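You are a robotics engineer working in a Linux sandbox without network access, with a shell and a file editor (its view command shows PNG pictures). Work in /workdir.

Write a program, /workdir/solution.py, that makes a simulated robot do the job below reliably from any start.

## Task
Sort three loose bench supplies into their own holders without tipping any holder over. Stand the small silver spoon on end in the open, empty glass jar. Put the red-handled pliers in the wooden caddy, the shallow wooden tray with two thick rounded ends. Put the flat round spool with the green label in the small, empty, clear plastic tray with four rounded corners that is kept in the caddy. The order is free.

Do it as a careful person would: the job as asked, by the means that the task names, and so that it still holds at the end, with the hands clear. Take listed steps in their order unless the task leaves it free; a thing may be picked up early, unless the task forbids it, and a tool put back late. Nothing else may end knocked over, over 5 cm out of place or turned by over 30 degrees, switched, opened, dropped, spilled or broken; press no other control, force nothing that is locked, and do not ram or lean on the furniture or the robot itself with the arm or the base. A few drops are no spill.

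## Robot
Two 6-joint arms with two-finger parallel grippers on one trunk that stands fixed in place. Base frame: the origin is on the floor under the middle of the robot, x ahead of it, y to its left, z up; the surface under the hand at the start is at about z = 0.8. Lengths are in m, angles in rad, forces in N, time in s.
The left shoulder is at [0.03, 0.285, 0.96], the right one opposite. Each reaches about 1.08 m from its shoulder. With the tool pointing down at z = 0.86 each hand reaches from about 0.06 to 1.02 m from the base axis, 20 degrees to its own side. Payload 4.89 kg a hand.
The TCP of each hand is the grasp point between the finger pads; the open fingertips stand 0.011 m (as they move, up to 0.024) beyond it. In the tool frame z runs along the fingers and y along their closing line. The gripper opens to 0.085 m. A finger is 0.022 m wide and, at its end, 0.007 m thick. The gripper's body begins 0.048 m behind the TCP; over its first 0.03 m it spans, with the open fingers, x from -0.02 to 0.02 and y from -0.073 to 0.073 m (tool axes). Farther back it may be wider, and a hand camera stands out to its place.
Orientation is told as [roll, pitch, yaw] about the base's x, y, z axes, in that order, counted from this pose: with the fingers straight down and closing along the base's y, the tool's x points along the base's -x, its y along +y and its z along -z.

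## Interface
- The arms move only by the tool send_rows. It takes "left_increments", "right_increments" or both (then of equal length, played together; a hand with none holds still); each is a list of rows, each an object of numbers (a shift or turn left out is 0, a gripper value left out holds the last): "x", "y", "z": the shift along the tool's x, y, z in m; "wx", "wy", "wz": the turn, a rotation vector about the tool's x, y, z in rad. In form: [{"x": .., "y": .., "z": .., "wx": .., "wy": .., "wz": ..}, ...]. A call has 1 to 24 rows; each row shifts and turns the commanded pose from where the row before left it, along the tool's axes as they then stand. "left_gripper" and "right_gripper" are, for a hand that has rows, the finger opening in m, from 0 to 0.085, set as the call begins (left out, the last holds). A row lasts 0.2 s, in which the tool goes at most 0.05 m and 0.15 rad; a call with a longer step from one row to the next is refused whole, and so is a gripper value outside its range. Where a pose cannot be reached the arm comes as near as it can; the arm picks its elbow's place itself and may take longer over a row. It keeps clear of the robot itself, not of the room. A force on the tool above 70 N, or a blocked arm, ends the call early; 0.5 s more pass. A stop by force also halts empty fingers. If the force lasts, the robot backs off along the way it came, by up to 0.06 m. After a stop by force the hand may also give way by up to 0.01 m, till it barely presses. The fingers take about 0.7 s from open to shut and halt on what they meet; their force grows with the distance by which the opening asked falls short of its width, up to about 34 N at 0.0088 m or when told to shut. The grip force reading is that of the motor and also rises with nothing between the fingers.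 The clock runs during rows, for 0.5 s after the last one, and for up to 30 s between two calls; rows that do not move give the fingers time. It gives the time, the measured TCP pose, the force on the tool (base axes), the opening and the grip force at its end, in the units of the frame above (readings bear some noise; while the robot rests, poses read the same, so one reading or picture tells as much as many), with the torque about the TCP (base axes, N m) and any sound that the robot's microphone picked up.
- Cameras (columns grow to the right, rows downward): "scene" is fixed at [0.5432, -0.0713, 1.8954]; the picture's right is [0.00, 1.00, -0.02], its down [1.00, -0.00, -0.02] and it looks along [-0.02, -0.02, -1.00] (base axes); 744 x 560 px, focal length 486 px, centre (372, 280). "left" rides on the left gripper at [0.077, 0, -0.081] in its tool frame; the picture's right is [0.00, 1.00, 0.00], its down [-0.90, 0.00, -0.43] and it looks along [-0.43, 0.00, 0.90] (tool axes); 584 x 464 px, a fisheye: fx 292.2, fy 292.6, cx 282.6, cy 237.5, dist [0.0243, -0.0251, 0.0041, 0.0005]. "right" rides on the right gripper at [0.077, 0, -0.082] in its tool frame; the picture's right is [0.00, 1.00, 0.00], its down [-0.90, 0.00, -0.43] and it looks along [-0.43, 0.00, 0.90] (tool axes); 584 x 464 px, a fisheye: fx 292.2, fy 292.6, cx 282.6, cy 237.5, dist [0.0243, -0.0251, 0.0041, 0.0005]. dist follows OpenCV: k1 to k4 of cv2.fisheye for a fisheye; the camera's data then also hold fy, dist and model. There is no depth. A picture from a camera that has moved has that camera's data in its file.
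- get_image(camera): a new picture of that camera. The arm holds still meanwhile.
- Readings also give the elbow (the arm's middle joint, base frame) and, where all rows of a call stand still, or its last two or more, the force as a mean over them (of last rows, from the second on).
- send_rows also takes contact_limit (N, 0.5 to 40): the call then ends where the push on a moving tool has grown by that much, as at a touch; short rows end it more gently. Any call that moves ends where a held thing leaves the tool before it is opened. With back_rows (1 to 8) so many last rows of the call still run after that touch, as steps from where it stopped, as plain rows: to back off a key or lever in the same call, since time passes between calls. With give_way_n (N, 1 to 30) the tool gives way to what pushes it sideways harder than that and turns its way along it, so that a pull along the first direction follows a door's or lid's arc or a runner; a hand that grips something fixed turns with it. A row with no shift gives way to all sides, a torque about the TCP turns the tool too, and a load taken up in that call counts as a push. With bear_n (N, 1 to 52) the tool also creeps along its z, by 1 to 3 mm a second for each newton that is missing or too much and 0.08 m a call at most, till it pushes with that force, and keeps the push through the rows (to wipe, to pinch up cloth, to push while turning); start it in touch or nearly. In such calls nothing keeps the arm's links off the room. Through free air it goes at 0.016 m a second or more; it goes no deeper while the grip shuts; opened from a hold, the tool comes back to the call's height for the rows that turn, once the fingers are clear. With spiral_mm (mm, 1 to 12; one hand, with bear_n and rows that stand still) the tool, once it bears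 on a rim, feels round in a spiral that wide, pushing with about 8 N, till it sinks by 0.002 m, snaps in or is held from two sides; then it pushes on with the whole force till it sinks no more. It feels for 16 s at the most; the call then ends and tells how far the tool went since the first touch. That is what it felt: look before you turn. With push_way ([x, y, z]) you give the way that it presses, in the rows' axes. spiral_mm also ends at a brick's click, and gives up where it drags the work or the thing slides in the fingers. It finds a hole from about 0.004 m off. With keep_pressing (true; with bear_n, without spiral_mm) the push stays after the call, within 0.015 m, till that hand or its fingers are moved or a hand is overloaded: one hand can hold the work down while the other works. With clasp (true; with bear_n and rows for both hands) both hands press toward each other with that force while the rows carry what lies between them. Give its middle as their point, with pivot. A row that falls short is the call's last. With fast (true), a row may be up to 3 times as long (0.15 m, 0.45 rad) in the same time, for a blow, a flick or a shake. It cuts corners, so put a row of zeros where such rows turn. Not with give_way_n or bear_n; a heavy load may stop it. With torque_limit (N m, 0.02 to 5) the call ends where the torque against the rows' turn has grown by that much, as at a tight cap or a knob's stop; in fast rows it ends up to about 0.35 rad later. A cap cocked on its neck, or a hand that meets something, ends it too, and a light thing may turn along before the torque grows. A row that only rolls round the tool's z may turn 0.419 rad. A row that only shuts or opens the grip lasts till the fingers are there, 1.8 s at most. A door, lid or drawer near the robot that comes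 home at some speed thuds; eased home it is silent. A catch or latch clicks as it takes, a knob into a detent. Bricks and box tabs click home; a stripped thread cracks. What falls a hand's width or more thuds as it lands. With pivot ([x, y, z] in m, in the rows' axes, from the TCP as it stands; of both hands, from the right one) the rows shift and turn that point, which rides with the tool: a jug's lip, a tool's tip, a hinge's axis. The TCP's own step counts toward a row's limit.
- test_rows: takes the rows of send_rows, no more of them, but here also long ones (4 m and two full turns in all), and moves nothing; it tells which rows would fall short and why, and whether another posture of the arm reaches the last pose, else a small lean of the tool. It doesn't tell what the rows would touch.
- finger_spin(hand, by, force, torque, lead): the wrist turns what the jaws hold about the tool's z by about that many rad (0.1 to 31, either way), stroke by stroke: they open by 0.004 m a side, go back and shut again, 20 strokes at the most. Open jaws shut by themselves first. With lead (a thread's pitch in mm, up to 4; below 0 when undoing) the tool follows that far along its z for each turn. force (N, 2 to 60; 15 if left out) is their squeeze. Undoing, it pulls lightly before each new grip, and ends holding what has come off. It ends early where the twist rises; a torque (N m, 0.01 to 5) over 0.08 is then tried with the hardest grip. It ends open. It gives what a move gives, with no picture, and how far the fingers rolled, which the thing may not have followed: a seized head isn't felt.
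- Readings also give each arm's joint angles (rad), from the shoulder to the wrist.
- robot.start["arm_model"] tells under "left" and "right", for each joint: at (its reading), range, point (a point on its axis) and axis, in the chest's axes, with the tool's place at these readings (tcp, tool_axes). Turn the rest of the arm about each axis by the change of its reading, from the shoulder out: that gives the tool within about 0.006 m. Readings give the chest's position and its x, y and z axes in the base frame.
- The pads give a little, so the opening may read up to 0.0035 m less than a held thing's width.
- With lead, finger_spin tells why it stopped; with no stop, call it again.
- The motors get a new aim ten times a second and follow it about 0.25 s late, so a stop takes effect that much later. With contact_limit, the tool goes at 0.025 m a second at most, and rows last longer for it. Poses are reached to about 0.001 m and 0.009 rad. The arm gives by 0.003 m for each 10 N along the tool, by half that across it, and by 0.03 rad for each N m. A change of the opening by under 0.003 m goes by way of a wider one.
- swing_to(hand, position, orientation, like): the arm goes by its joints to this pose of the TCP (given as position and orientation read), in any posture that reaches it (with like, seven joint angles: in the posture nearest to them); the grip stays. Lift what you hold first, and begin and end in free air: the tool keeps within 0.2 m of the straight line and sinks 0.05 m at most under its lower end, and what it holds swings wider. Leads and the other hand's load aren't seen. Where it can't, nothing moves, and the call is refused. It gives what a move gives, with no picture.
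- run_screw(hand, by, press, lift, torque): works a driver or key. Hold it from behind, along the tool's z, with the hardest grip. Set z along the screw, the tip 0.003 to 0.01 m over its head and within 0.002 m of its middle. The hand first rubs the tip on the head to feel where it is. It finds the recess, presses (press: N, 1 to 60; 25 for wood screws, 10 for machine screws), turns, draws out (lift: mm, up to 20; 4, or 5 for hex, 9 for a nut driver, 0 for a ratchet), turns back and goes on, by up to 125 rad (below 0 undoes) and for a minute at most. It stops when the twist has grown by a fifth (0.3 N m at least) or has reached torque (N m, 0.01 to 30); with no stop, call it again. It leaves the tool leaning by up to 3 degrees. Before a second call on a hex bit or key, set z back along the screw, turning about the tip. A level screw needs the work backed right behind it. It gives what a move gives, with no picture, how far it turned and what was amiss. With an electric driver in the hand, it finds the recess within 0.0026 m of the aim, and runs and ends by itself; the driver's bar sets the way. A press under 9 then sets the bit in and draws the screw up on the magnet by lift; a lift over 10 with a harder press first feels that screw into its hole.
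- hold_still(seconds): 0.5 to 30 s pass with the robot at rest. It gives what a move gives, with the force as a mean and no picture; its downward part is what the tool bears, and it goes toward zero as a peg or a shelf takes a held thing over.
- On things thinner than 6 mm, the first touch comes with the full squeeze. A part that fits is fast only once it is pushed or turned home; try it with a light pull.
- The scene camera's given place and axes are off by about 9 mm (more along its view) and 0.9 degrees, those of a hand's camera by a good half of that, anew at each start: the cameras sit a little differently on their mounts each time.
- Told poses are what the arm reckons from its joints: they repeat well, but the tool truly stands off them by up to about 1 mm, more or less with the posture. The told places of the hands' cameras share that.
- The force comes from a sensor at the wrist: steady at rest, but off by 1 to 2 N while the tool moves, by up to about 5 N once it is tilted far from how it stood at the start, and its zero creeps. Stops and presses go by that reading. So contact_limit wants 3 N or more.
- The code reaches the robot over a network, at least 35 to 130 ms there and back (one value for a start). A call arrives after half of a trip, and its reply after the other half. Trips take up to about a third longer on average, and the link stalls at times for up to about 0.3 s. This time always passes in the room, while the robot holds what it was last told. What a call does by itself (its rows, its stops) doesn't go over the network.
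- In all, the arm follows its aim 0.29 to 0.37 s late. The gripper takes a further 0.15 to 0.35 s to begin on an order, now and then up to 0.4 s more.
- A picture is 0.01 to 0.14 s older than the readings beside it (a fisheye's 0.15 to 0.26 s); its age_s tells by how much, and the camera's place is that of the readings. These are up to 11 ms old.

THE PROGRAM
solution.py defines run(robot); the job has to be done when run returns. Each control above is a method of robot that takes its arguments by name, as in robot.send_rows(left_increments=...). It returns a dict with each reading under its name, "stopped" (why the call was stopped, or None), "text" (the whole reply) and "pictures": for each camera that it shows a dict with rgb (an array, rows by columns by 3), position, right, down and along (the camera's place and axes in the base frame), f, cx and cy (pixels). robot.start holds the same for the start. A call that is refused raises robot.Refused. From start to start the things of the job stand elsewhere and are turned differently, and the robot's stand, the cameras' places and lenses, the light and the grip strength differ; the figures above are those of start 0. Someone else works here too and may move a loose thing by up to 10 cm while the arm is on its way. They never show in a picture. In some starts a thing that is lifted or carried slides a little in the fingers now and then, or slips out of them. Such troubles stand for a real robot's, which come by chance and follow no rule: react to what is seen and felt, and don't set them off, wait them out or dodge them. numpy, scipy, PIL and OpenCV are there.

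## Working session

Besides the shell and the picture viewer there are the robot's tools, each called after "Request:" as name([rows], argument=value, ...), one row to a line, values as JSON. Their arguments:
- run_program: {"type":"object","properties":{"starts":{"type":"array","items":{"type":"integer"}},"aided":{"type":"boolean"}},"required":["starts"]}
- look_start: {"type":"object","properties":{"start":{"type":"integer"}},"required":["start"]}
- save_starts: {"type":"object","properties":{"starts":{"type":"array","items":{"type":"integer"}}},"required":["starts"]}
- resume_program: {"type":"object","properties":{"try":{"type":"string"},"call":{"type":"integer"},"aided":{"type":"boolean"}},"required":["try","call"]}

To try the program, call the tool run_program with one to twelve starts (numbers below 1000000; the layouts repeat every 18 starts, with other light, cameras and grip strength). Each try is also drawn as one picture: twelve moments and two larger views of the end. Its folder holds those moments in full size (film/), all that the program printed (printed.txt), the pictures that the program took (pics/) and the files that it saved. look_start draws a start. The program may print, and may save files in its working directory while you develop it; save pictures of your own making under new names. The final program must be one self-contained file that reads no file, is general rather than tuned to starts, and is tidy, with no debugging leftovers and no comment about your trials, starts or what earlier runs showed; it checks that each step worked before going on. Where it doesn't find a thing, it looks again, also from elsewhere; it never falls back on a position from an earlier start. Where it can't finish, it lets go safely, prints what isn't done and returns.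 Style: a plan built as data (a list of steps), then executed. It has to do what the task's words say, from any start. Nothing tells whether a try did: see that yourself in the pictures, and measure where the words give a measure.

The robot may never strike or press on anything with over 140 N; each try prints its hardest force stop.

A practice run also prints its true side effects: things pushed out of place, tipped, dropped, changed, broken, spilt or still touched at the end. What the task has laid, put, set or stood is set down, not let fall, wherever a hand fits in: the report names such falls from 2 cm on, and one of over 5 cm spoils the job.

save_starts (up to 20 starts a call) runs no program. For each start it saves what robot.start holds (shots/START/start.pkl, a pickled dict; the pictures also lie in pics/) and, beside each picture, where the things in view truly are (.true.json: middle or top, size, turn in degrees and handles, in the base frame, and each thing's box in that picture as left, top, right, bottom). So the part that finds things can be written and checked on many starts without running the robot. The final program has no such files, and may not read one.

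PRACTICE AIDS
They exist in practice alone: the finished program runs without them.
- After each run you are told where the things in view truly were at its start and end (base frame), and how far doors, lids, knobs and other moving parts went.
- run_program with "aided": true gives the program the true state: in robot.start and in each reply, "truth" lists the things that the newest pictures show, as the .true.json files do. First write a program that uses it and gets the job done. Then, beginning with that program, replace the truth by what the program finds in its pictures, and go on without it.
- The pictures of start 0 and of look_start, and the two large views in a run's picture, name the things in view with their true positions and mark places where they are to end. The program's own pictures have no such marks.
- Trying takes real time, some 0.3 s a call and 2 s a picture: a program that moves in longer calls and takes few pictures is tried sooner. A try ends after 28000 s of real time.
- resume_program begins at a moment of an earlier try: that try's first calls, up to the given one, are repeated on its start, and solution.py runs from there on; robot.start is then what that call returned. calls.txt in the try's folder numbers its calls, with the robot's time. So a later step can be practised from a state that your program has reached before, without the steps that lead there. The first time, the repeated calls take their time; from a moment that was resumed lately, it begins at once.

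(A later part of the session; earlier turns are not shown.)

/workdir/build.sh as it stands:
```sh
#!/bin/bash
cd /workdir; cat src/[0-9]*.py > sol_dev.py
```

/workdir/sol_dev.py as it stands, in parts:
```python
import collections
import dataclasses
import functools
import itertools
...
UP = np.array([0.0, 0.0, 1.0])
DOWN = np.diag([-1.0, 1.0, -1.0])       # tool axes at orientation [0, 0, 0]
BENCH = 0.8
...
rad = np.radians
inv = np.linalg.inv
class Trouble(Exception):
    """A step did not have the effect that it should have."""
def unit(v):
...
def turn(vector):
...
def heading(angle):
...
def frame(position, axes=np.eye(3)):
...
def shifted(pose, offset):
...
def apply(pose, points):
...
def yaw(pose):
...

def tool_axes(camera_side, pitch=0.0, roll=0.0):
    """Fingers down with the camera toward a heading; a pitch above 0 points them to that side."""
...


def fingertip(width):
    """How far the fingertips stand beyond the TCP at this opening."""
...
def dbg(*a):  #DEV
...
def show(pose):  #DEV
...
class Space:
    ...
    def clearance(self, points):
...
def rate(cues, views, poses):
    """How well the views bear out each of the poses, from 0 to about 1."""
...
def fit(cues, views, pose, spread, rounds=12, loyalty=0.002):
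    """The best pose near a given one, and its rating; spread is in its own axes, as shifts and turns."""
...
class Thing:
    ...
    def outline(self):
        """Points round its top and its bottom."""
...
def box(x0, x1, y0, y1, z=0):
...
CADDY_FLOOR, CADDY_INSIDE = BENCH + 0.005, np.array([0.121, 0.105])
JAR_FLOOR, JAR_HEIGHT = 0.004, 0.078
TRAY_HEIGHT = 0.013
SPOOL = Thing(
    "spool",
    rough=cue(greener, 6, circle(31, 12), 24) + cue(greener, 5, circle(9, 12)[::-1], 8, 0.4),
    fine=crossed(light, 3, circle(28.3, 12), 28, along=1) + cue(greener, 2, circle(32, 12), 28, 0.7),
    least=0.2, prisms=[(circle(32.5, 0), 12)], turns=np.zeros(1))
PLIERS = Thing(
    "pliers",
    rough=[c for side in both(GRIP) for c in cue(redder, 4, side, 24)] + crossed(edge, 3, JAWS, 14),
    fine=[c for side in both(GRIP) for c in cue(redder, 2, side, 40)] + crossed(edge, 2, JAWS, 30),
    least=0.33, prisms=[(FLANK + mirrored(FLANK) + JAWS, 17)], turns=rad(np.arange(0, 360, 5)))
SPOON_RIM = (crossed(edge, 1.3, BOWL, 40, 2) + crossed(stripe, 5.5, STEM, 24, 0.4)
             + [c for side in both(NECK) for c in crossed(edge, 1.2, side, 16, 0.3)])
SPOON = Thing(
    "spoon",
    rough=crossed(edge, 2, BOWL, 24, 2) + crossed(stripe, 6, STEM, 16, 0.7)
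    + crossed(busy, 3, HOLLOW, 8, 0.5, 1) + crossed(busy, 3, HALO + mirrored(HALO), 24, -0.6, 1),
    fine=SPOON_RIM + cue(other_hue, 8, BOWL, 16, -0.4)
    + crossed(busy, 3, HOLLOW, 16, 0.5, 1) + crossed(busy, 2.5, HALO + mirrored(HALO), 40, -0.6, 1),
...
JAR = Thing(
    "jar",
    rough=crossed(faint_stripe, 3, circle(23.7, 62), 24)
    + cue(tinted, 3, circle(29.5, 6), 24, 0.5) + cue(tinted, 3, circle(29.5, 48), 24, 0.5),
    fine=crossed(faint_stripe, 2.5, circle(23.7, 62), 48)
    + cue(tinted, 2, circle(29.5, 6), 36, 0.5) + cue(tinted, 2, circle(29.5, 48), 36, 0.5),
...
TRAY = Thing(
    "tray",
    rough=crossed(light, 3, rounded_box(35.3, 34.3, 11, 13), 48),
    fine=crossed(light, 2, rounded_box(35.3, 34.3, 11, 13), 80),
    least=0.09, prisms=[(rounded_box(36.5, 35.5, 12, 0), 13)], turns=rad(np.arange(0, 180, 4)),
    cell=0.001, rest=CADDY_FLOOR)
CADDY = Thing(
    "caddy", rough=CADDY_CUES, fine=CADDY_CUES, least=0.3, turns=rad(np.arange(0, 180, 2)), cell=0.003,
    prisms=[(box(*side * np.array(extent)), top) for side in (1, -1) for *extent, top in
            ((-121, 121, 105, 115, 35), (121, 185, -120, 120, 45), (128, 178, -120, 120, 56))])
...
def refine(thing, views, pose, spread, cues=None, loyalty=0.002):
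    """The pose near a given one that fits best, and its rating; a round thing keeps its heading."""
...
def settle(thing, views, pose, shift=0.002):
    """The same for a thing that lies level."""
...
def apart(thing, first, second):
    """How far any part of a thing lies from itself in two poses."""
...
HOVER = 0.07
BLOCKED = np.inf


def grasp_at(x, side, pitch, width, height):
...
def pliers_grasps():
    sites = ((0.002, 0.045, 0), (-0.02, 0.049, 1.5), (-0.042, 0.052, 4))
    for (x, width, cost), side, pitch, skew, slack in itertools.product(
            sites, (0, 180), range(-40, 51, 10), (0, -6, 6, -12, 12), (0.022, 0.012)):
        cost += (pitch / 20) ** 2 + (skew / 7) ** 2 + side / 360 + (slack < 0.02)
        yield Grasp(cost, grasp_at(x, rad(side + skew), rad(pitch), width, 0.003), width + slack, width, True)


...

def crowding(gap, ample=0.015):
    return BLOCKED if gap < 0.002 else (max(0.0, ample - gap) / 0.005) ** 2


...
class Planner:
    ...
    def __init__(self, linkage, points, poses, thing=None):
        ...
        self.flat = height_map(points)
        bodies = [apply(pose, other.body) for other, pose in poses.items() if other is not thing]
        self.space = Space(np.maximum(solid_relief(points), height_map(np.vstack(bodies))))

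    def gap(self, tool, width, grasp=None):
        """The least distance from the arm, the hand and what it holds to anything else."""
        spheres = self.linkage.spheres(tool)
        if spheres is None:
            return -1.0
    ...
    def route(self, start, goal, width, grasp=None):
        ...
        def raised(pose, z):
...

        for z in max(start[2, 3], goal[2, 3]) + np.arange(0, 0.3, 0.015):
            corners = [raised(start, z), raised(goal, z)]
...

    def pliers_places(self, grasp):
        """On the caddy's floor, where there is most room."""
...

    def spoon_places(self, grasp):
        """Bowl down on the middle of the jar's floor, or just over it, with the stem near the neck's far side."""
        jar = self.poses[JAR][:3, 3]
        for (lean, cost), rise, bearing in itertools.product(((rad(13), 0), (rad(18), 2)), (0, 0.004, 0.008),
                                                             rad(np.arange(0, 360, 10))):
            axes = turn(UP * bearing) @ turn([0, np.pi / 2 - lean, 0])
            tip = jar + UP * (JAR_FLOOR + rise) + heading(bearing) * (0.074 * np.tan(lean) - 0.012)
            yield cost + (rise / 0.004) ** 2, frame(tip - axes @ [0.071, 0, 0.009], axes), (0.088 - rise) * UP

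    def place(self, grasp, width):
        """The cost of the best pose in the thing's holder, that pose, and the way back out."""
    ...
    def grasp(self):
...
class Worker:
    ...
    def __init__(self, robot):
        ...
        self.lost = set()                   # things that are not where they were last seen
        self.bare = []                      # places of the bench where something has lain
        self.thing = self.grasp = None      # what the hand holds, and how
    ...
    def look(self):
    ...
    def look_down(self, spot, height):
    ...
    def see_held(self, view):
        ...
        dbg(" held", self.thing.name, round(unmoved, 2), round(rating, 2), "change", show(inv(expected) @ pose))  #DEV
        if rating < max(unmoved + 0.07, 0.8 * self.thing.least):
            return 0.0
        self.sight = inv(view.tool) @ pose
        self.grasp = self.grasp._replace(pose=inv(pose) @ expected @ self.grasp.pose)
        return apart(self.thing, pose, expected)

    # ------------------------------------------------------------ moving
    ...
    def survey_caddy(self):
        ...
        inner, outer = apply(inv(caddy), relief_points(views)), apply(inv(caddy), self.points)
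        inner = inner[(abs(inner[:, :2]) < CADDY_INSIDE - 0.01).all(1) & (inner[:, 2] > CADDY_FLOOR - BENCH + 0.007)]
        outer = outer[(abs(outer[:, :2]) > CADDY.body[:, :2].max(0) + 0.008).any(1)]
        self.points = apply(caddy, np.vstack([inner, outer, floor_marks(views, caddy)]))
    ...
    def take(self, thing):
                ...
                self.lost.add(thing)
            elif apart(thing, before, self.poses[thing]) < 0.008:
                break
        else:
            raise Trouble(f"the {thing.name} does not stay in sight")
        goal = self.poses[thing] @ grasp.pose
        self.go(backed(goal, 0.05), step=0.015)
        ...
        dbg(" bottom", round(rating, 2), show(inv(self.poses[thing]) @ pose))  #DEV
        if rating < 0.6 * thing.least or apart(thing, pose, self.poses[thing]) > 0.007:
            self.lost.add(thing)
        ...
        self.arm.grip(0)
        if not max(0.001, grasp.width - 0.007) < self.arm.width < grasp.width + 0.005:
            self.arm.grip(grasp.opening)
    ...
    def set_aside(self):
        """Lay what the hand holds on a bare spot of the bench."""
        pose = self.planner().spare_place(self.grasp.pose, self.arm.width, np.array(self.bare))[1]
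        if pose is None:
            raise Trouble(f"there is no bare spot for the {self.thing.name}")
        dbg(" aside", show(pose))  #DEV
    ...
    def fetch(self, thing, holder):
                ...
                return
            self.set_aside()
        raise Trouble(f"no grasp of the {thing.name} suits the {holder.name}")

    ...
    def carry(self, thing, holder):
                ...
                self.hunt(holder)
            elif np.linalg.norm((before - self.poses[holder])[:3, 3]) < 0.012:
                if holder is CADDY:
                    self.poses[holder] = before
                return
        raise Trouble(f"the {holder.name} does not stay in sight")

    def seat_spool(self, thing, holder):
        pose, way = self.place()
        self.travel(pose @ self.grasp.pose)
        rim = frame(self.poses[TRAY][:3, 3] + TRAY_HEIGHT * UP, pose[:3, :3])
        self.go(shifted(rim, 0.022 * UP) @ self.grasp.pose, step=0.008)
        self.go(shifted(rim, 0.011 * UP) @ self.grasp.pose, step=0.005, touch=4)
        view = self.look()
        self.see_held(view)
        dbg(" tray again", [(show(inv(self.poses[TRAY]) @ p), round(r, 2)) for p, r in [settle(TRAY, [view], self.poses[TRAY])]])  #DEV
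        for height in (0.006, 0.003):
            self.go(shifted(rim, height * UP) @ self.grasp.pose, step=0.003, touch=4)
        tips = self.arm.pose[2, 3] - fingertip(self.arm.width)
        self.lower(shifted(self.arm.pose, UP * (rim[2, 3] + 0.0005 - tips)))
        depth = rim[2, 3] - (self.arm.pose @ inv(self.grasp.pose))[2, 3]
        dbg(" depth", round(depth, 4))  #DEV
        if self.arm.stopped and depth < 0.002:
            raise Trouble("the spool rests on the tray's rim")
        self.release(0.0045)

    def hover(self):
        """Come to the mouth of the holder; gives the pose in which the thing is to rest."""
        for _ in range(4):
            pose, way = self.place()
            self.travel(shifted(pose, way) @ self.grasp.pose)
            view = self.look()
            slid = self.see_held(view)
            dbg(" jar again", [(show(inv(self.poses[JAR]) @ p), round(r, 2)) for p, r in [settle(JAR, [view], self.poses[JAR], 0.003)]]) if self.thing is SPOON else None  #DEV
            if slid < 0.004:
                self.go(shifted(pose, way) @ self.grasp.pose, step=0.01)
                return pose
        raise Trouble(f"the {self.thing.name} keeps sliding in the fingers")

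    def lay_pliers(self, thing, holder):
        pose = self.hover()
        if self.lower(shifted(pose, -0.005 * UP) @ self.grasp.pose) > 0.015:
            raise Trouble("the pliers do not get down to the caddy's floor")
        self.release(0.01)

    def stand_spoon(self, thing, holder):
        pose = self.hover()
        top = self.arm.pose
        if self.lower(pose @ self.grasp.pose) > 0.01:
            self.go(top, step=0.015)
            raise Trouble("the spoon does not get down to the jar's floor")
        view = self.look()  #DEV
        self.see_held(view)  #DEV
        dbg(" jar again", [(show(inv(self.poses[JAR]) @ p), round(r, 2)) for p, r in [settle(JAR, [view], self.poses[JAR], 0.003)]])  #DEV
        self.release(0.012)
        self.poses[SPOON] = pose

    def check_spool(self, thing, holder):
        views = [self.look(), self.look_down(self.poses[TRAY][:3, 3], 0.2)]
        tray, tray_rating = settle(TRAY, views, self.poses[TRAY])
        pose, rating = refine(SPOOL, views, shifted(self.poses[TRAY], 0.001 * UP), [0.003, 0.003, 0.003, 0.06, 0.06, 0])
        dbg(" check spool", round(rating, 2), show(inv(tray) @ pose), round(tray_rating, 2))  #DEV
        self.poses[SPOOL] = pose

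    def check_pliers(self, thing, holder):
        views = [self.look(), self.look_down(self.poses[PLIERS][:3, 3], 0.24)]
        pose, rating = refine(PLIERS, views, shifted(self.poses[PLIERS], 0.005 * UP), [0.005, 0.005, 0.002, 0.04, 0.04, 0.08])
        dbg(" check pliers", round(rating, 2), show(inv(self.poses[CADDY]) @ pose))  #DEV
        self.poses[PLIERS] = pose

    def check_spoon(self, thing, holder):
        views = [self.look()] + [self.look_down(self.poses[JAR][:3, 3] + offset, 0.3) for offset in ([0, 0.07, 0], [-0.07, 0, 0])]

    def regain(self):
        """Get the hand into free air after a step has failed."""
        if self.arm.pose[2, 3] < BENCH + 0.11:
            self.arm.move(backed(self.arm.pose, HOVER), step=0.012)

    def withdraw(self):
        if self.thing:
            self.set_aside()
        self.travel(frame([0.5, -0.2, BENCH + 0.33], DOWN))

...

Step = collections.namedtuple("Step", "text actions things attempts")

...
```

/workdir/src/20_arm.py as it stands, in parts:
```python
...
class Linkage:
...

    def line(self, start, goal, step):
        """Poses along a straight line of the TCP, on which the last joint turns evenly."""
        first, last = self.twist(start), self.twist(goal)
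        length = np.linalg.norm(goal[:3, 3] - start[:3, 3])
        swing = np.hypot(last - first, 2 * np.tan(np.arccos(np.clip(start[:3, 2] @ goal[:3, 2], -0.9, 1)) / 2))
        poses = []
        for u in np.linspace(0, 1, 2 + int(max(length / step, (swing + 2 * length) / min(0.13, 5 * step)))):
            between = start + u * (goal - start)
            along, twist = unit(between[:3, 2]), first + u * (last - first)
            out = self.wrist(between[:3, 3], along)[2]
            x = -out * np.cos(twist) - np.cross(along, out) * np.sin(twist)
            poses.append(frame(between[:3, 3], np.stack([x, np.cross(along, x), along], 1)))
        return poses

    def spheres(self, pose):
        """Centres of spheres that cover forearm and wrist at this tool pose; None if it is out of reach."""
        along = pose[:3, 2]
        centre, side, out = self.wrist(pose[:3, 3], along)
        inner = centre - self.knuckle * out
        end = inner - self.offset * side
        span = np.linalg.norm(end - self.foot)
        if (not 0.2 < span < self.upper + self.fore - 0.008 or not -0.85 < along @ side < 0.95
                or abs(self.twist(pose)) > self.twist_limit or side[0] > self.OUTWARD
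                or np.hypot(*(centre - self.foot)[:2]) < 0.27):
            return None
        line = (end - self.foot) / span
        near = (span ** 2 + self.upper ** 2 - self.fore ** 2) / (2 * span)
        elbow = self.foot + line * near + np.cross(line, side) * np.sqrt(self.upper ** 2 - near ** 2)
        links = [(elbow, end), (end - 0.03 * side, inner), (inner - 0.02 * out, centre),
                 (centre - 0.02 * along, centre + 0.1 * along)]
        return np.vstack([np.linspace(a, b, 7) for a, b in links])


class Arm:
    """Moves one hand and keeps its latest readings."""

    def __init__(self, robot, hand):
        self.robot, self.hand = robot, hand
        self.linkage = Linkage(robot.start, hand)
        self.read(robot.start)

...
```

View /tmp/m.png

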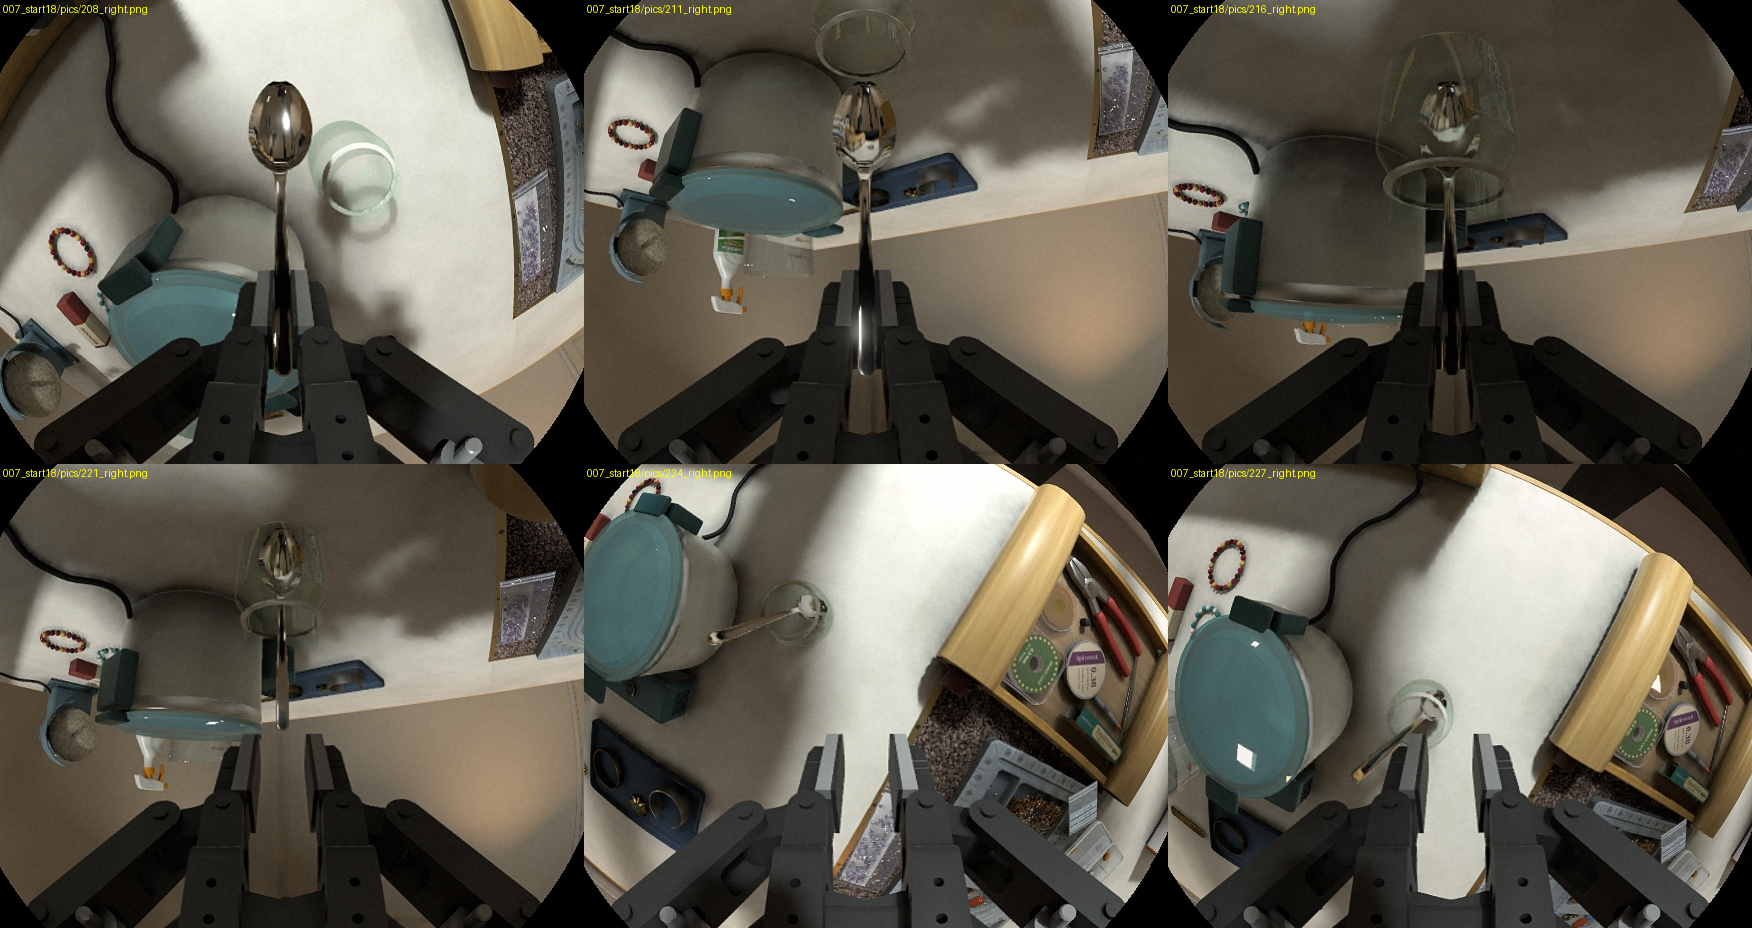

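```bash
cd /workdir; cat > ed.py <<'EOF'
def sub(f,a,b):
    f='/workdir/src/'+f; s=open(f).read(); assert s.count(a)==1,(f,s.count(a),a); open(f,'w').write(s.replace(a,b))
def between(f,a,b,new):
    f='/workdir/src/'+f; s=open(f).read(); i=s.index(a); j=s.index(b,i) if b else len(s); open(f,'w').write(s[:i]+new+s[j:])
EOF
python3 - <<'EOF'
from ed import *
f='20_arm.py'
between(f,'    def line(self','class Arm','''    def line(self, start, goal, step):
        """Poses along a straight line of the TCP, on which the last joint turns evenly."""
        first, last = self.twist(start), self.twist(goal)

        def between(share):
            mixed = start + share * (goal - start)
            along, twist = unit(mixed[:3, 2]), first + share * (last - first)
            out = self.wrist(mixed[:3, 3], along)[2]
            x = -out * np.cos(twist) - np.cross(along, out) * np.sin(twist)
            return frame(mixed[:3, 3], np.stack([x, np.cross(along, x), along], 1))

        shares = np.linspace(0, 1, 60)
        samples = np.array([between(share) for share in shares])
        turns = Rotation.from_matrix((inv(samples[:-1]) @ samples[1:])[:, :3, :3]).magnitude()
        shifts = np.linalg.norm(np.diff(samples[:, :3, 3], axis=0), axis=1)
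        rows = np.r_[0, np.cumsum(np.maximum(shifts / step, turns / min(0.12, 5 * step)))]
        return [between(share) for share in np.interp(np.linspace(0, rows[-1], 2 + int(rows[-1])), rows, shares)]

    def spheres(self, pose, leeway=0.0):
        """Centres of spheres that cover forearm and wrist at this tool pose; None if it is out of reach.

        With a leeway of 1 the arm may go right up to its limits.
        """
        along = pose[:3, 2]
        centre, side, out = self.wrist(pose[:3, 3], along)
        inner = centre - self.knuckle * out
        end = inner - self.offset * side
        span = np.linalg.norm(end - self.foot)
        if leeway < max((0.2 - span) / 0.02, (span - self.upper - self.fore + 0.008) / 0.006,
                        (abs(along @ side - 0.05) - 0.9) / 0.03, (abs(self.twist(pose)) - self.twist_limit) / 0.09,
                        (side[0] - self.OUTWARD) / 0.03, (0.27 - np.hypot(*(centre - self.foot)[:2])) / 0.02):
            return None
        line = (end - self.foot) / span
        near = (span ** 2 + self.upper ** 2 - self.fore ** 2) / (2 * span)
        elbow = self.foot + line * near + np.cross(line, side) * np.sqrt(self.upper ** 2 - near ** 2)
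        links = [(elbow, end), (end - 0.03 * side, inner), (inner - 0.02 * out, centre),
                 (centre - 0.02 * along, centre + 0.1 * along)]
        return np.vstack([np.linspace(a, b, 7) for a, b in links])


''')
f='70_plan.py'
sub(f,'sites = ((0.002, 0.045, 0), (-0.02, 0.049, 1.5), (-0.042, 0.052, 4))','sites = ((0.002, 0.048, 0), (-0.02, 0.051, 1.5), (-0.042, 0.052, 4))')
sub(f,'(0.022, 0.012)):','(0.02, 0.011)):')
sub(f,'(slack < 0.02)','(slack < 0.015)')
sub(f,'def gap(self, tool, width, grasp=None):','def gap(self, tool, width, grasp=None, leeway=0.0):')
sub(f,'spheres = self.linkage.spheres(tool)\n','spheres = self.linkage.spheres(tool, leeway)\n')
between(f,'        for z in max(start[2, 3]','    def pliers_places','''        for detour, rise in itertools.product(([], [MIDWAY]), np.arange(0, 0.3, 0.015)):
            corners = [raised(pose, max(start[2, 3], goal[2, 3]) + rise) for pose in (start, *detour, goal)]
            if all(self.gap(pose, width, grasp, 1) > 0.017
                   for a, b in zip(corners, corners[1:]) for pose in self.linkage.line(a, b, 0.02)):
                return [*corners, goal]
        raise Trouble("there is no clear way for the hand")

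    def spool_places(self, grasp):
        """Over the tray, with the fingers as far off the caddy's walls as can be and the camera toward its middle."""
        poses = [frame(self.poses[TRAY][:3, 3] + 0.055 * UP, turn(UP * angle)) for angle in rad(np.arange(0, 360, 2))]
        tools = [inv(self.poses[CADDY]) @ pose @ grasp for pose in poses]
        fingers = np.array(box(-0.011, 0.011, -0.044, 0.044))
        rooms = [min(0.012, (CADDY_INSIDE - abs(apply(tool, fingers)[:, :2])).min()) for tool in tools]
        places = [(2000 * (max(rooms) - room) + 10 * np.hypot(*(tool[:2, 3] + 0.077 * tool[:2, 0])), pose, 0.01 * UP)
                  for pose, tool, room in zip(poses, tools, rooms)]
        return sorted(places, key=lambda place: place[0])

''')
sub(f,'BLOCKED = np.inf\n','BLOCKED = np.inf\nMIDWAY = frame([0.55, -0.15, BENCH + 0.3], DOWN)\n')
between(f,'    def spoon_places','    def place(','''    def spoon_places(self, grasp):
        """Bowl down on the middle of the jar's floor, or just over it, with the stem near the neck's far side."""
        jar = self.poses[JAR][:3, 3]
        for (lean, cost), rise, bearing in itertools.product(((rad(13), 0), (rad(18), 2)), (0, 0.004, 0.008),
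                                                             rad(np.arange(0, 360, 10))):
            handle = apply(in_jar(jar, bearing, rad(30), 0.02), SPOON.outline[SPOON.outline[:, 0] < -0.04])
            cost_here = cost + 1000 * rise + min(4, crowding(self.space.clearance(handle).min()))
            yield cost_here, shifted(in_jar(jar, bearing, lean, 0.014), rise * UP), (0.088 - rise) * UP

''')
sub(f,'def crowding(','''def in_jar(jar, bearing, lean, off):
    """The spoon standing in the jar with its hollow toward a bearing and its stem so far off the neck's middle."""
    axes = turn(UP * bearing) @ turn([0, np.pi / 2 - lean, 0])
    tip = jar + UP * JAR_FLOOR + heading(bearing) * ((JAR_HEIGHT - JAR_FLOOR) * np.tan(lean) - off)
    return frame(tip - axes @ [0.071, 0, 0.009], axes)


def crowding(''')

f='80_work.py'
sub(f,'''        self.bare = []  ''','''        self.placed = set()                 # things that have been put into their holders
        self.bare = []  ''')
sub(f,'''        if rating < max(unmoved + 0.07, 0.8 * self.thing.least):
            return 0.0
''','''        slid = apart(self.thing, pose, expected)
        if rating < max(unmoved + min(0.04 + 8 * slid, 0.2), 0.8 * self.thing.least):
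            return 0.0
''')
sub(f,'        return apart(self.thing, pose, expected)\n','        return slid\n')
sub(f,'''        inner = inner[(abs(inner[:, :2]) < CADDY_INSIDE - 0.01).all(1) & (inner[:, 2] > CADDY_FLOOR - BENCH + 0.007)]
''','''        inner = inner[(abs(inner[:, :2]) < CADDY_INSIDE - 0.01).all(1) & (inner[:, 2] > 0.012) & (inner[:, 2] < 0.038)]
        inner = inner[cKDTree(inner).query(inner, k=14)[0][:, -1] < 0.005]
''')
sub(f,''' < 0.008:
                break
        else:
            raise Trouble(f"the {thing.name} does not stay in sight")
''',''' < 0.012:
                break
        else:
            raise Trouble(f"the {thing.name} does not stay in sight")
        self.poses[thing] = halfway(before, self.poses[thing])
''')
sub(f,'apart(thing, pose, self.poses[thing]) > 0.007:','apart(thing, pose, self.poses[thing]) > 0.011:')
sub(f,'max(0.001, grasp.width - 0.007) < self.arm.width < grasp.width + 0.005','max(0.001, grasp.width - 0.007) < self.arm.width < grasp.width + 0.006')
between(f,'    def seat_spool','    def hover','''    def seat_spool(self, thing, holder):
        """Let the spool into the tray until the fingertips are at its rim."""
        pose = self.place()[0]
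        self.travel(pose @ self.grasp.pose)
        rim = frame(self.poses[TRAY][:3, 3] + TRAY_HEIGHT * UP, pose[:3, :3])
        self.go(shifted(rim, 0.022 * UP) @ self.grasp.pose, step=0.008)
        for aside in (0 * UP, *(0.0025 * heading(angle) for angle in rad([0, 180, 90, 270]))):
            self.go(shifted(rim, aside + 0.011 * UP) @ self.grasp.pose, step=0.005, touch=4)
            view = self.look()
            self.see_held(view)
            tray, rating = settle(TRAY, [view], self.poses[TRAY])
            dbg(" tray again", show(inv(self.poses[TRAY]) @ tray), round(rating, 2))  #DEV
            if rating < TRAY.least:
                self.lost.add(TRAY)
                raise Trouble("the tray is not under the spool")
            for height in (0.006, 0.003):
                self.go(shifted(rim, aside + height * UP) @ self.grasp.pose, step=0.003, touch=4)
            tips = apply(self.arm.pose, np.array(box(-0.011, 0.011, -0.035, 0.035, fingertip(self.arm.width))))
            self.lower(shifted(self.arm.pose, UP * (rim[2, 3] + 0.0005 - tips[:, 2].min())))
            self.see_held(self.look())
            bottom = apply(self.arm.pose @ inv(self.grasp.pose), SPOOL.outline[:90])
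            dbg(" depth", round(rim[2, 3] - bottom[:, 2].max(), 4), round(rim[2, 3] - bottom[:, 2].min(), 4))  #DEV
            if bottom[:, 2].max() < rim[2, 3] - 0.0015:
                self.release(0.0045)
                self.placed.add(SPOOL)
                return
        self.go(shifted(self.arm.pose, 0.04 * UP), step=0.01)
        self.set_aside()
        raise Trouble("the spool does not get past the tray's rim")

''')
between(f,'    def lay_pliers','    def regain','''    def lay_pliers(self, thing, holder):
        pose = self.hover()
        if self.lower(shifted(pose, -0.008 * UP) @ self.grasp.pose) > 0.018:
            raise Trouble("the pliers do not get down to the caddy's floor")
        self.release(0.01)
        self.placed.add(PLIERS)

    def stand_spoon(self, thing, holder):
        pose = self.hover()
        top = self.arm.pose
        short = self.lower(shifted(pose, -0.004 * UP) @ self.grasp.pose)
        jar, rating = settle(JAR, [self.look()], self.poses[JAR], 0.003)
        dbg(" jar again", show(inv(self.poses[JAR]) @ jar), round(rating, 2), "short", round(short, 4))  #DEV
        if short > 0.014 or rating < 0.6 * JAR.least or apart(JAR, jar, self.poses[JAR]) > 0.01:
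            self.go(top, step=0.015)
            self.lost.add(JAR)
            raise Trouble("the spoon does not get down to the jar's floor")
        self.release(0.012)
        self.poses[SPOON] = pose
        self.placed.add(SPOON)

    def confirm(self, thing, pose, rating, right):
        """Take note of what a check has found."""
        dbg(" check", thing.name, round(rating, 2), show(pose), right)  #DEV
        if rating > thing.least:
            self.poses[thing] = pose
        if rating < thing.least or not right:
            self.placed.discard(thing)
            self.lost.add(thing)
            raise Trouble(f"the {thing.name} is not seen to be in place")

    def views_of(self, thing, height):
        spot = self.poses[thing][:3, 3]
        return [self.look_down(spot + offset, height) for offset in (0, np.array([-0.05, 0.04, 0]))]

    def check_spool(self, thing, holder):
        views = self.views_of(TRAY, 0.2)
        self.poses[TRAY] = settle(TRAY, views, self.poses[TRAY])[0]
        pose, rating = refine(SPOOL, views, frame(self.poses[TRAY][:3, 3] + 0.001 * UP), [0.003, 0.003, 0.003, 0.06, 0.06, 0])
        off = pose[:3, 3] - self.poses[TRAY][:3, 3]
        self.confirm(SPOOL, pose, rating, np.hypot(*off[:2]) < 0.007 and off[2] < 0.006 and pose[2, 2] > np.cos(rad(7)))

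    def check_pliers(self, thing, holder):
        pose = shifted(self.poses[PLIERS], UP * (CADDY_FLOOR - self.poses[PLIERS][2, 3]))
        pose, rating = refine(PLIERS, self.views_of(PLIERS, 0.24), pose, [0.005, 0.005, 0.002, 0.04, 0.04, 0.08])
        inside = (abs(apply(inv(self.poses[CADDY]) @ pose, PLIERS.outline)[:, :2]) < CADDY_INSIDE + 0.006).all()
        self.confirm(PLIERS, pose, rating, inside and pose[2, 3] < CADDY_FLOOR + 0.016)

    def check_spoon(self, thing, holder):
        views = [self.look()] + self.views_of(JAR, 0.26)

''')
between(f,'Step = collections',None,'''Step = collections.namedtuple("Step", "text actions check things attempts")

SORTING = [
    Step("put the spool in the clear tray",
         [Worker.fetch, Worker.carry, Worker.seat_spool], Worker.check_spool, (SPOOL, TRAY), 4),
    Step("put the pliers in the caddy",
         [Worker.fetch, Worker.carry, Worker.lay_pliers], Worker.check_pliers, (PLIERS, CADDY), 4),
    Step("stand the spoon in the jar",
         [Worker.fetch, Worker.carry, Worker.stand_spoon], Worker.check_spoon, (SPOON, JAR), 4),
]
PLAN = [
    Step("survey the bench", [Worker.survey_bench], None, (), 2),
    Step("look into the caddy", [Worker.survey_caddy], None, (), 2),
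    *SORTING,
    *SORTING,       # the second time, what is in its holder is only checked
    Step("take the hand away", [Worker.withdraw], None, (), 2),
]


def perform(worker, step, faults):
    """Go through a step's actions, from the first again if one fails; gives the last trouble, or None."""
    trouble = None
    for _ in range(step.attempts):
        try:
            for action in [] if worker.placed.intersection(step.things) else step.actions:
                dbg("==", action.__name__, [t.name for t in step.things])  #DEV
                action(worker, *step.things)
            if step.check:
                step.check(worker, *step.things)
            return None
        except faults as error:
            trouble = error
            print(f"{step.text}: {error}")
            dbg("!!", error)  #DEV
            with contextlib.suppress(*faults):
                worker.regain()
    with contextlib.suppress(*faults):
        worker.set_aside()
    return trouble


def run(robot):
    worker = Worker(robot)
    troubles = {step.text: perform(worker, step, (Trouble, robot.Refused)) for step in PLAN}
    for text, trouble in troubles.items():
        if trouble:
            print(f"Not done: {text} ({trouble}).")
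''')
sub(f,'''        """Lay what the hand holds on a bare spot of the bench."""
''','''        """Lay what the hand holds on a bare spot of the bench."""
        if not self.thing:
            return
''')
sub(f,'''        if self.thing:
            self.set_aside()
        self.travel(frame([0.5, -0.2, BENCH + 0.33], DOWN))''','''        self.set_aside()
        self.travel(MIDWAY)''')
f='10_head.py'
sub(f,'import dataclasses\n','import contextlib\nimport dataclasses\n')
sub(f,'def tool_axes(','''def halfway(first, second):
    change = inv(first) @ second
    return first @ frame(change[:3, 3] / 2, turn(Rotation.from_matrix(change[:3, :3]).as_rotvec() / 2))


def tool_axes(''')
EOF
./build.sh; cat > /tmp/a.py <<'EOF'
import sys; sys.path.insert(0,'/workdir')
from dev3 import *
from sol_dev import *
V=views('007_start18'); n=len(V); jar=np.array([.640,-.2034,.8])
def stand(views):
    poses=np.array([in_jar(jar,b,l,0.018) for b in rad(np.arange(0,360,4)) for l in rad(np.arange(12,33,3))])
    r=rate(STEMC,views,poses); k=r.argmax()
    p,q=fit(STEMC,views,poses[k],[0.003,0.002,0.002,0.2,0.03,0.03],loyalty=0.005)
    return round(r[k],2),round(q,2),round(np.degrees(yaw(p))),round(np.degrees(np.arcsin(-p[2,0]))),np.round(np.percentile(r,[50,90]),2)
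for name,STEMC in (('rim',SPOON_RIM),('stem',SPOON_RIM[2:])):
  print(name)
  for ks in ([n-3],[n-2],[n-1],[n-2,n-1],[n-3,n-2,n-1],[5,6],[6,7],[7,8],[n-6],[12,13]): print(ks,stand([V[k] for k in ks]))
EOF
python3 /tmp/a.py; python3 /tmp/o.py 0 10 13
```

```text
rim
[52] (np.float64(0.27), np.float64(0.33), 146, 61, array([-0.01,  0.09]))
[53] (np.float64(0.27), np.float64(0.33), 147, 62, array([0.06, 0.12]))
[54] (np.float64(0.24), np.float64(0.26), 23, 61, array([0.05, 0.12]))
[53, 54] (np.float64(0.24), np.float64(0.28), 145, 60, array([0.06, 0.11]))
[52, 53, 54] (np.float64(0.26), np.float64(0.29), 145, 60, array([0.04, 0.09]))
[5, 6] (np.float64(0.13), np.float64(0.14), -1, 66, array([0.01, 0.06]))
[6, 7] (np.float64(0.1), np.float64(0.1), -23, 78, array([0.04, 0.07]))
[7, 8] (np.float64(0.09), np.float64(0.1), 34, 79, array([0.05, 0.07]))
[49] (np.float64(0.18), np.float64(0.23), 27, 77, array([0.06, 0.11]))
[12, 13] (np.float64(0.07), np.float64(0.09), -48, 58, array([-0.  ,  0.02]))
stem
[52] (np.float64(0.45), np.float64(0.53), 146, 60, array([-0.04,  0.19]))
[53] (np.float64(0.42), np.float64(0.65), -83, 81, array([0.06, 0.21]))
[54] (np.float64(0.5), np.float64(0.6), -7, 79, array([0.02, 0.16]))
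[53, 54] (np.float64(0.36), np.float64(0.47), 167, 79, array([0.08, 0.19]))
[52, 53, 54] (np.float64(0.38), np.float64(0.43), 144, 62, array([0.04, 0.17]))
[5, 6] (np.float64(0.13), np.float64(0.22), -1, 63, array([0.  , 0.07]))
[6, 7] (np.float64(0.12), np.float64(0.35), 3, 80, array([0.01, 0.07]))
[7, 8] (np.float64(0.1), np.float64(0.25), 3, 80, array([0.02, 0.06]))
[49] (np.float64(0.2), np.float64(0.57), 10, 76, array([0.01, 0.1 ]))
[12, 13] (np.float64(0.1), np.float64(0.12), -22, 60, array([0.02, 0.05]))
0 spool cost 0.0 True [ 0.   0.  24.1] [180.   0. 130.] gap 0.0167 place 0.8 ('[573.  38. 860.] [ 0.  0. -6.]', np.float32(0.0117)) 0.9s
0 pliers cost 3.2 True [ 1.1  0.2 26.2] [180. -10. -12.] gap 0.0073 place 2.8 ('[20. 52.  5.] [  0.   0. 170.]', np.float32(0.0077)) 5.2s
0 spoon cost 8.0 False [-7.7 -0.  25.3] [180.   2.  -0.] gap 0.0155 place inf False 0.9s
10 spool cost 0.0 True [ 0.   0.  24.1] [180.   0.  20.] gap 0.0144 place 0.8 ('[423.  88. 860.] [  0.   0. 104.]', np.float32(0.0117)) 0.7s
10 pliers cost 0.0 True [ 2.   0.  24.7] [180.   0.  -0.] gap 0.0098 place 2.8 ('[20. 52.  5.] [  0.   0. 180.]', np.float32(0.0073)) 5.6s
10 spoon cost 1.0 True [-35.2   0.   27.2] [180. -26.  -0.] gap 0.0179 place 2.3 ('[ 634.3 -160.2  871.2] [   0.   77. -170.]', np.float32(0.0073)) 3.3s
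13 spool cost 0.0 True [ 0.   0.  24.1] [180.   0.  70.] gap 0.0156 place 0.8 ('[623.  38. 860.] [ 0.  0. 54.]', np.float32(0.0117)) 0.8s
13 pliers cost 3.5 True [-2.1 -0.4 27.3] [ 180.   30. -174.] gap 0.0133 place 7.0 ('[-12.  56.   5.] [  0.   0. 170.]', np.float32(0.002)) 13.1s
13 spoon cost 1.0 True [-35.2   0.   27.2] [180. -26.  -0.] gap 0.0179 place 2.3 ('[ 796.4 -215.4  871.2] [  0.  77. 160.]', np.float32(0.0073)) 2.6s
```

```bash
cd /workdir; python3 - <<'EOF'
from ed import *
f='80_work.py'
between(f,'    def confirm','    def regain','''    def confirm(self, thing, pose, right):
        """Take note of what a check has found."""
        dbg(" check", thing.name, show(pose), right)  #DEV
        if not right:
            self.placed.discard(thing)
            self.lost.add(thing)
            raise Trouble(f"the {thing.name} is not seen in its holder")
        self.poses[thing] = pose

    def views_of(self, thing, height, offsets=((0, 0), (-0.05, 0.04))):
        return [self.look_down(self.poses[thing][:3, 3] + [*offset, 0], height) for offset in offsets]

    def check_spool(self, thing, holder):
        views = self.views_of(TRAY, 0.2)
        self.poses[TRAY] = settle(TRAY, views, self.poses[TRAY])[0]
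        pose, rating = refine(SPOOL, views, frame(self.poses[TRAY][:3, 3] + 0.001 * UP), [0.003, 0.003, 0.003, 0.06, 0.06, 0])
        off = pose[:3, 3] - self.poses[TRAY][:3, 3]
        dbg(" rating", round(rating, 2))  #DEV
        self.confirm(SPOOL, pose, rating > SPOOL.least and np.hypot(*off[:2]) < 0.007 and off[2] < 0.006
                     and pose[2, 2] > np.cos(rad(7)))

    def check_pliers(self, thing, holder):
        pose = shifted(self.poses[PLIERS], UP * (CADDY_FLOOR - self.poses[PLIERS][2, 3]))
        pose, rating = refine(PLIERS, self.views_of(PLIERS, 0.24), pose, [0.005, 0.005, 0.002, 0.04, 0.04, 0.08])
        inside = (abs(apply(inv(self.poses[CADDY]) @ pose, PLIERS.outline)[:, :2]) < CADDY_INSIDE + 0.006).all()
        dbg(" rating", round(rating, 2), show(inv(self.poses[CADDY]) @ pose))  #DEV
        self.confirm(PLIERS, pose, rating > 0.7 * PLIERS.least and inside and pose[2, 3] < CADDY_FLOOR + 0.016)

    def check_spoon(self, thing, holder):
        views = self.views_of(JAR, 0.25, ((0, 0.07), (0, -0.05), (-0.08, 0.01)))
        jar, jar_rating = settle(JAR, views, self.poses[JAR], 0.003)
        poses = np.array([in_jar(jar[:3, 3], bearing, lean, 0.018)
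                          for bearing in rad(np.arange(0, 360, 4)) for lean in rad(np.arange(12, 34, 3))])
        pose, rating = fit(SPOON_RIM, views, poses[rate(SPOON_RIM, views, poses).argmax()],
                           [0.003, 0.002, 0.002, 0.2, 0.03, 0.03])
        dbg(" rating", round(rating, 2), "jar", round(jar_rating, 2))  #DEV
        self.confirm(SPOON, pose, rating > 0.14 and jar_rating > 0.5 * JAR.least)

''')
f='70_plan.py'
sub(f,'''        bodies = [apply(pose, other.body) for other, pose in poses.items() if other is not thing]
''','''        bodies = [apply(pose, other.body) for other, pose in poses.items() if other is not thing]
''')
EOF
./build.sh; cp sol_dev.py solution.py
```

```text
(no output)
```

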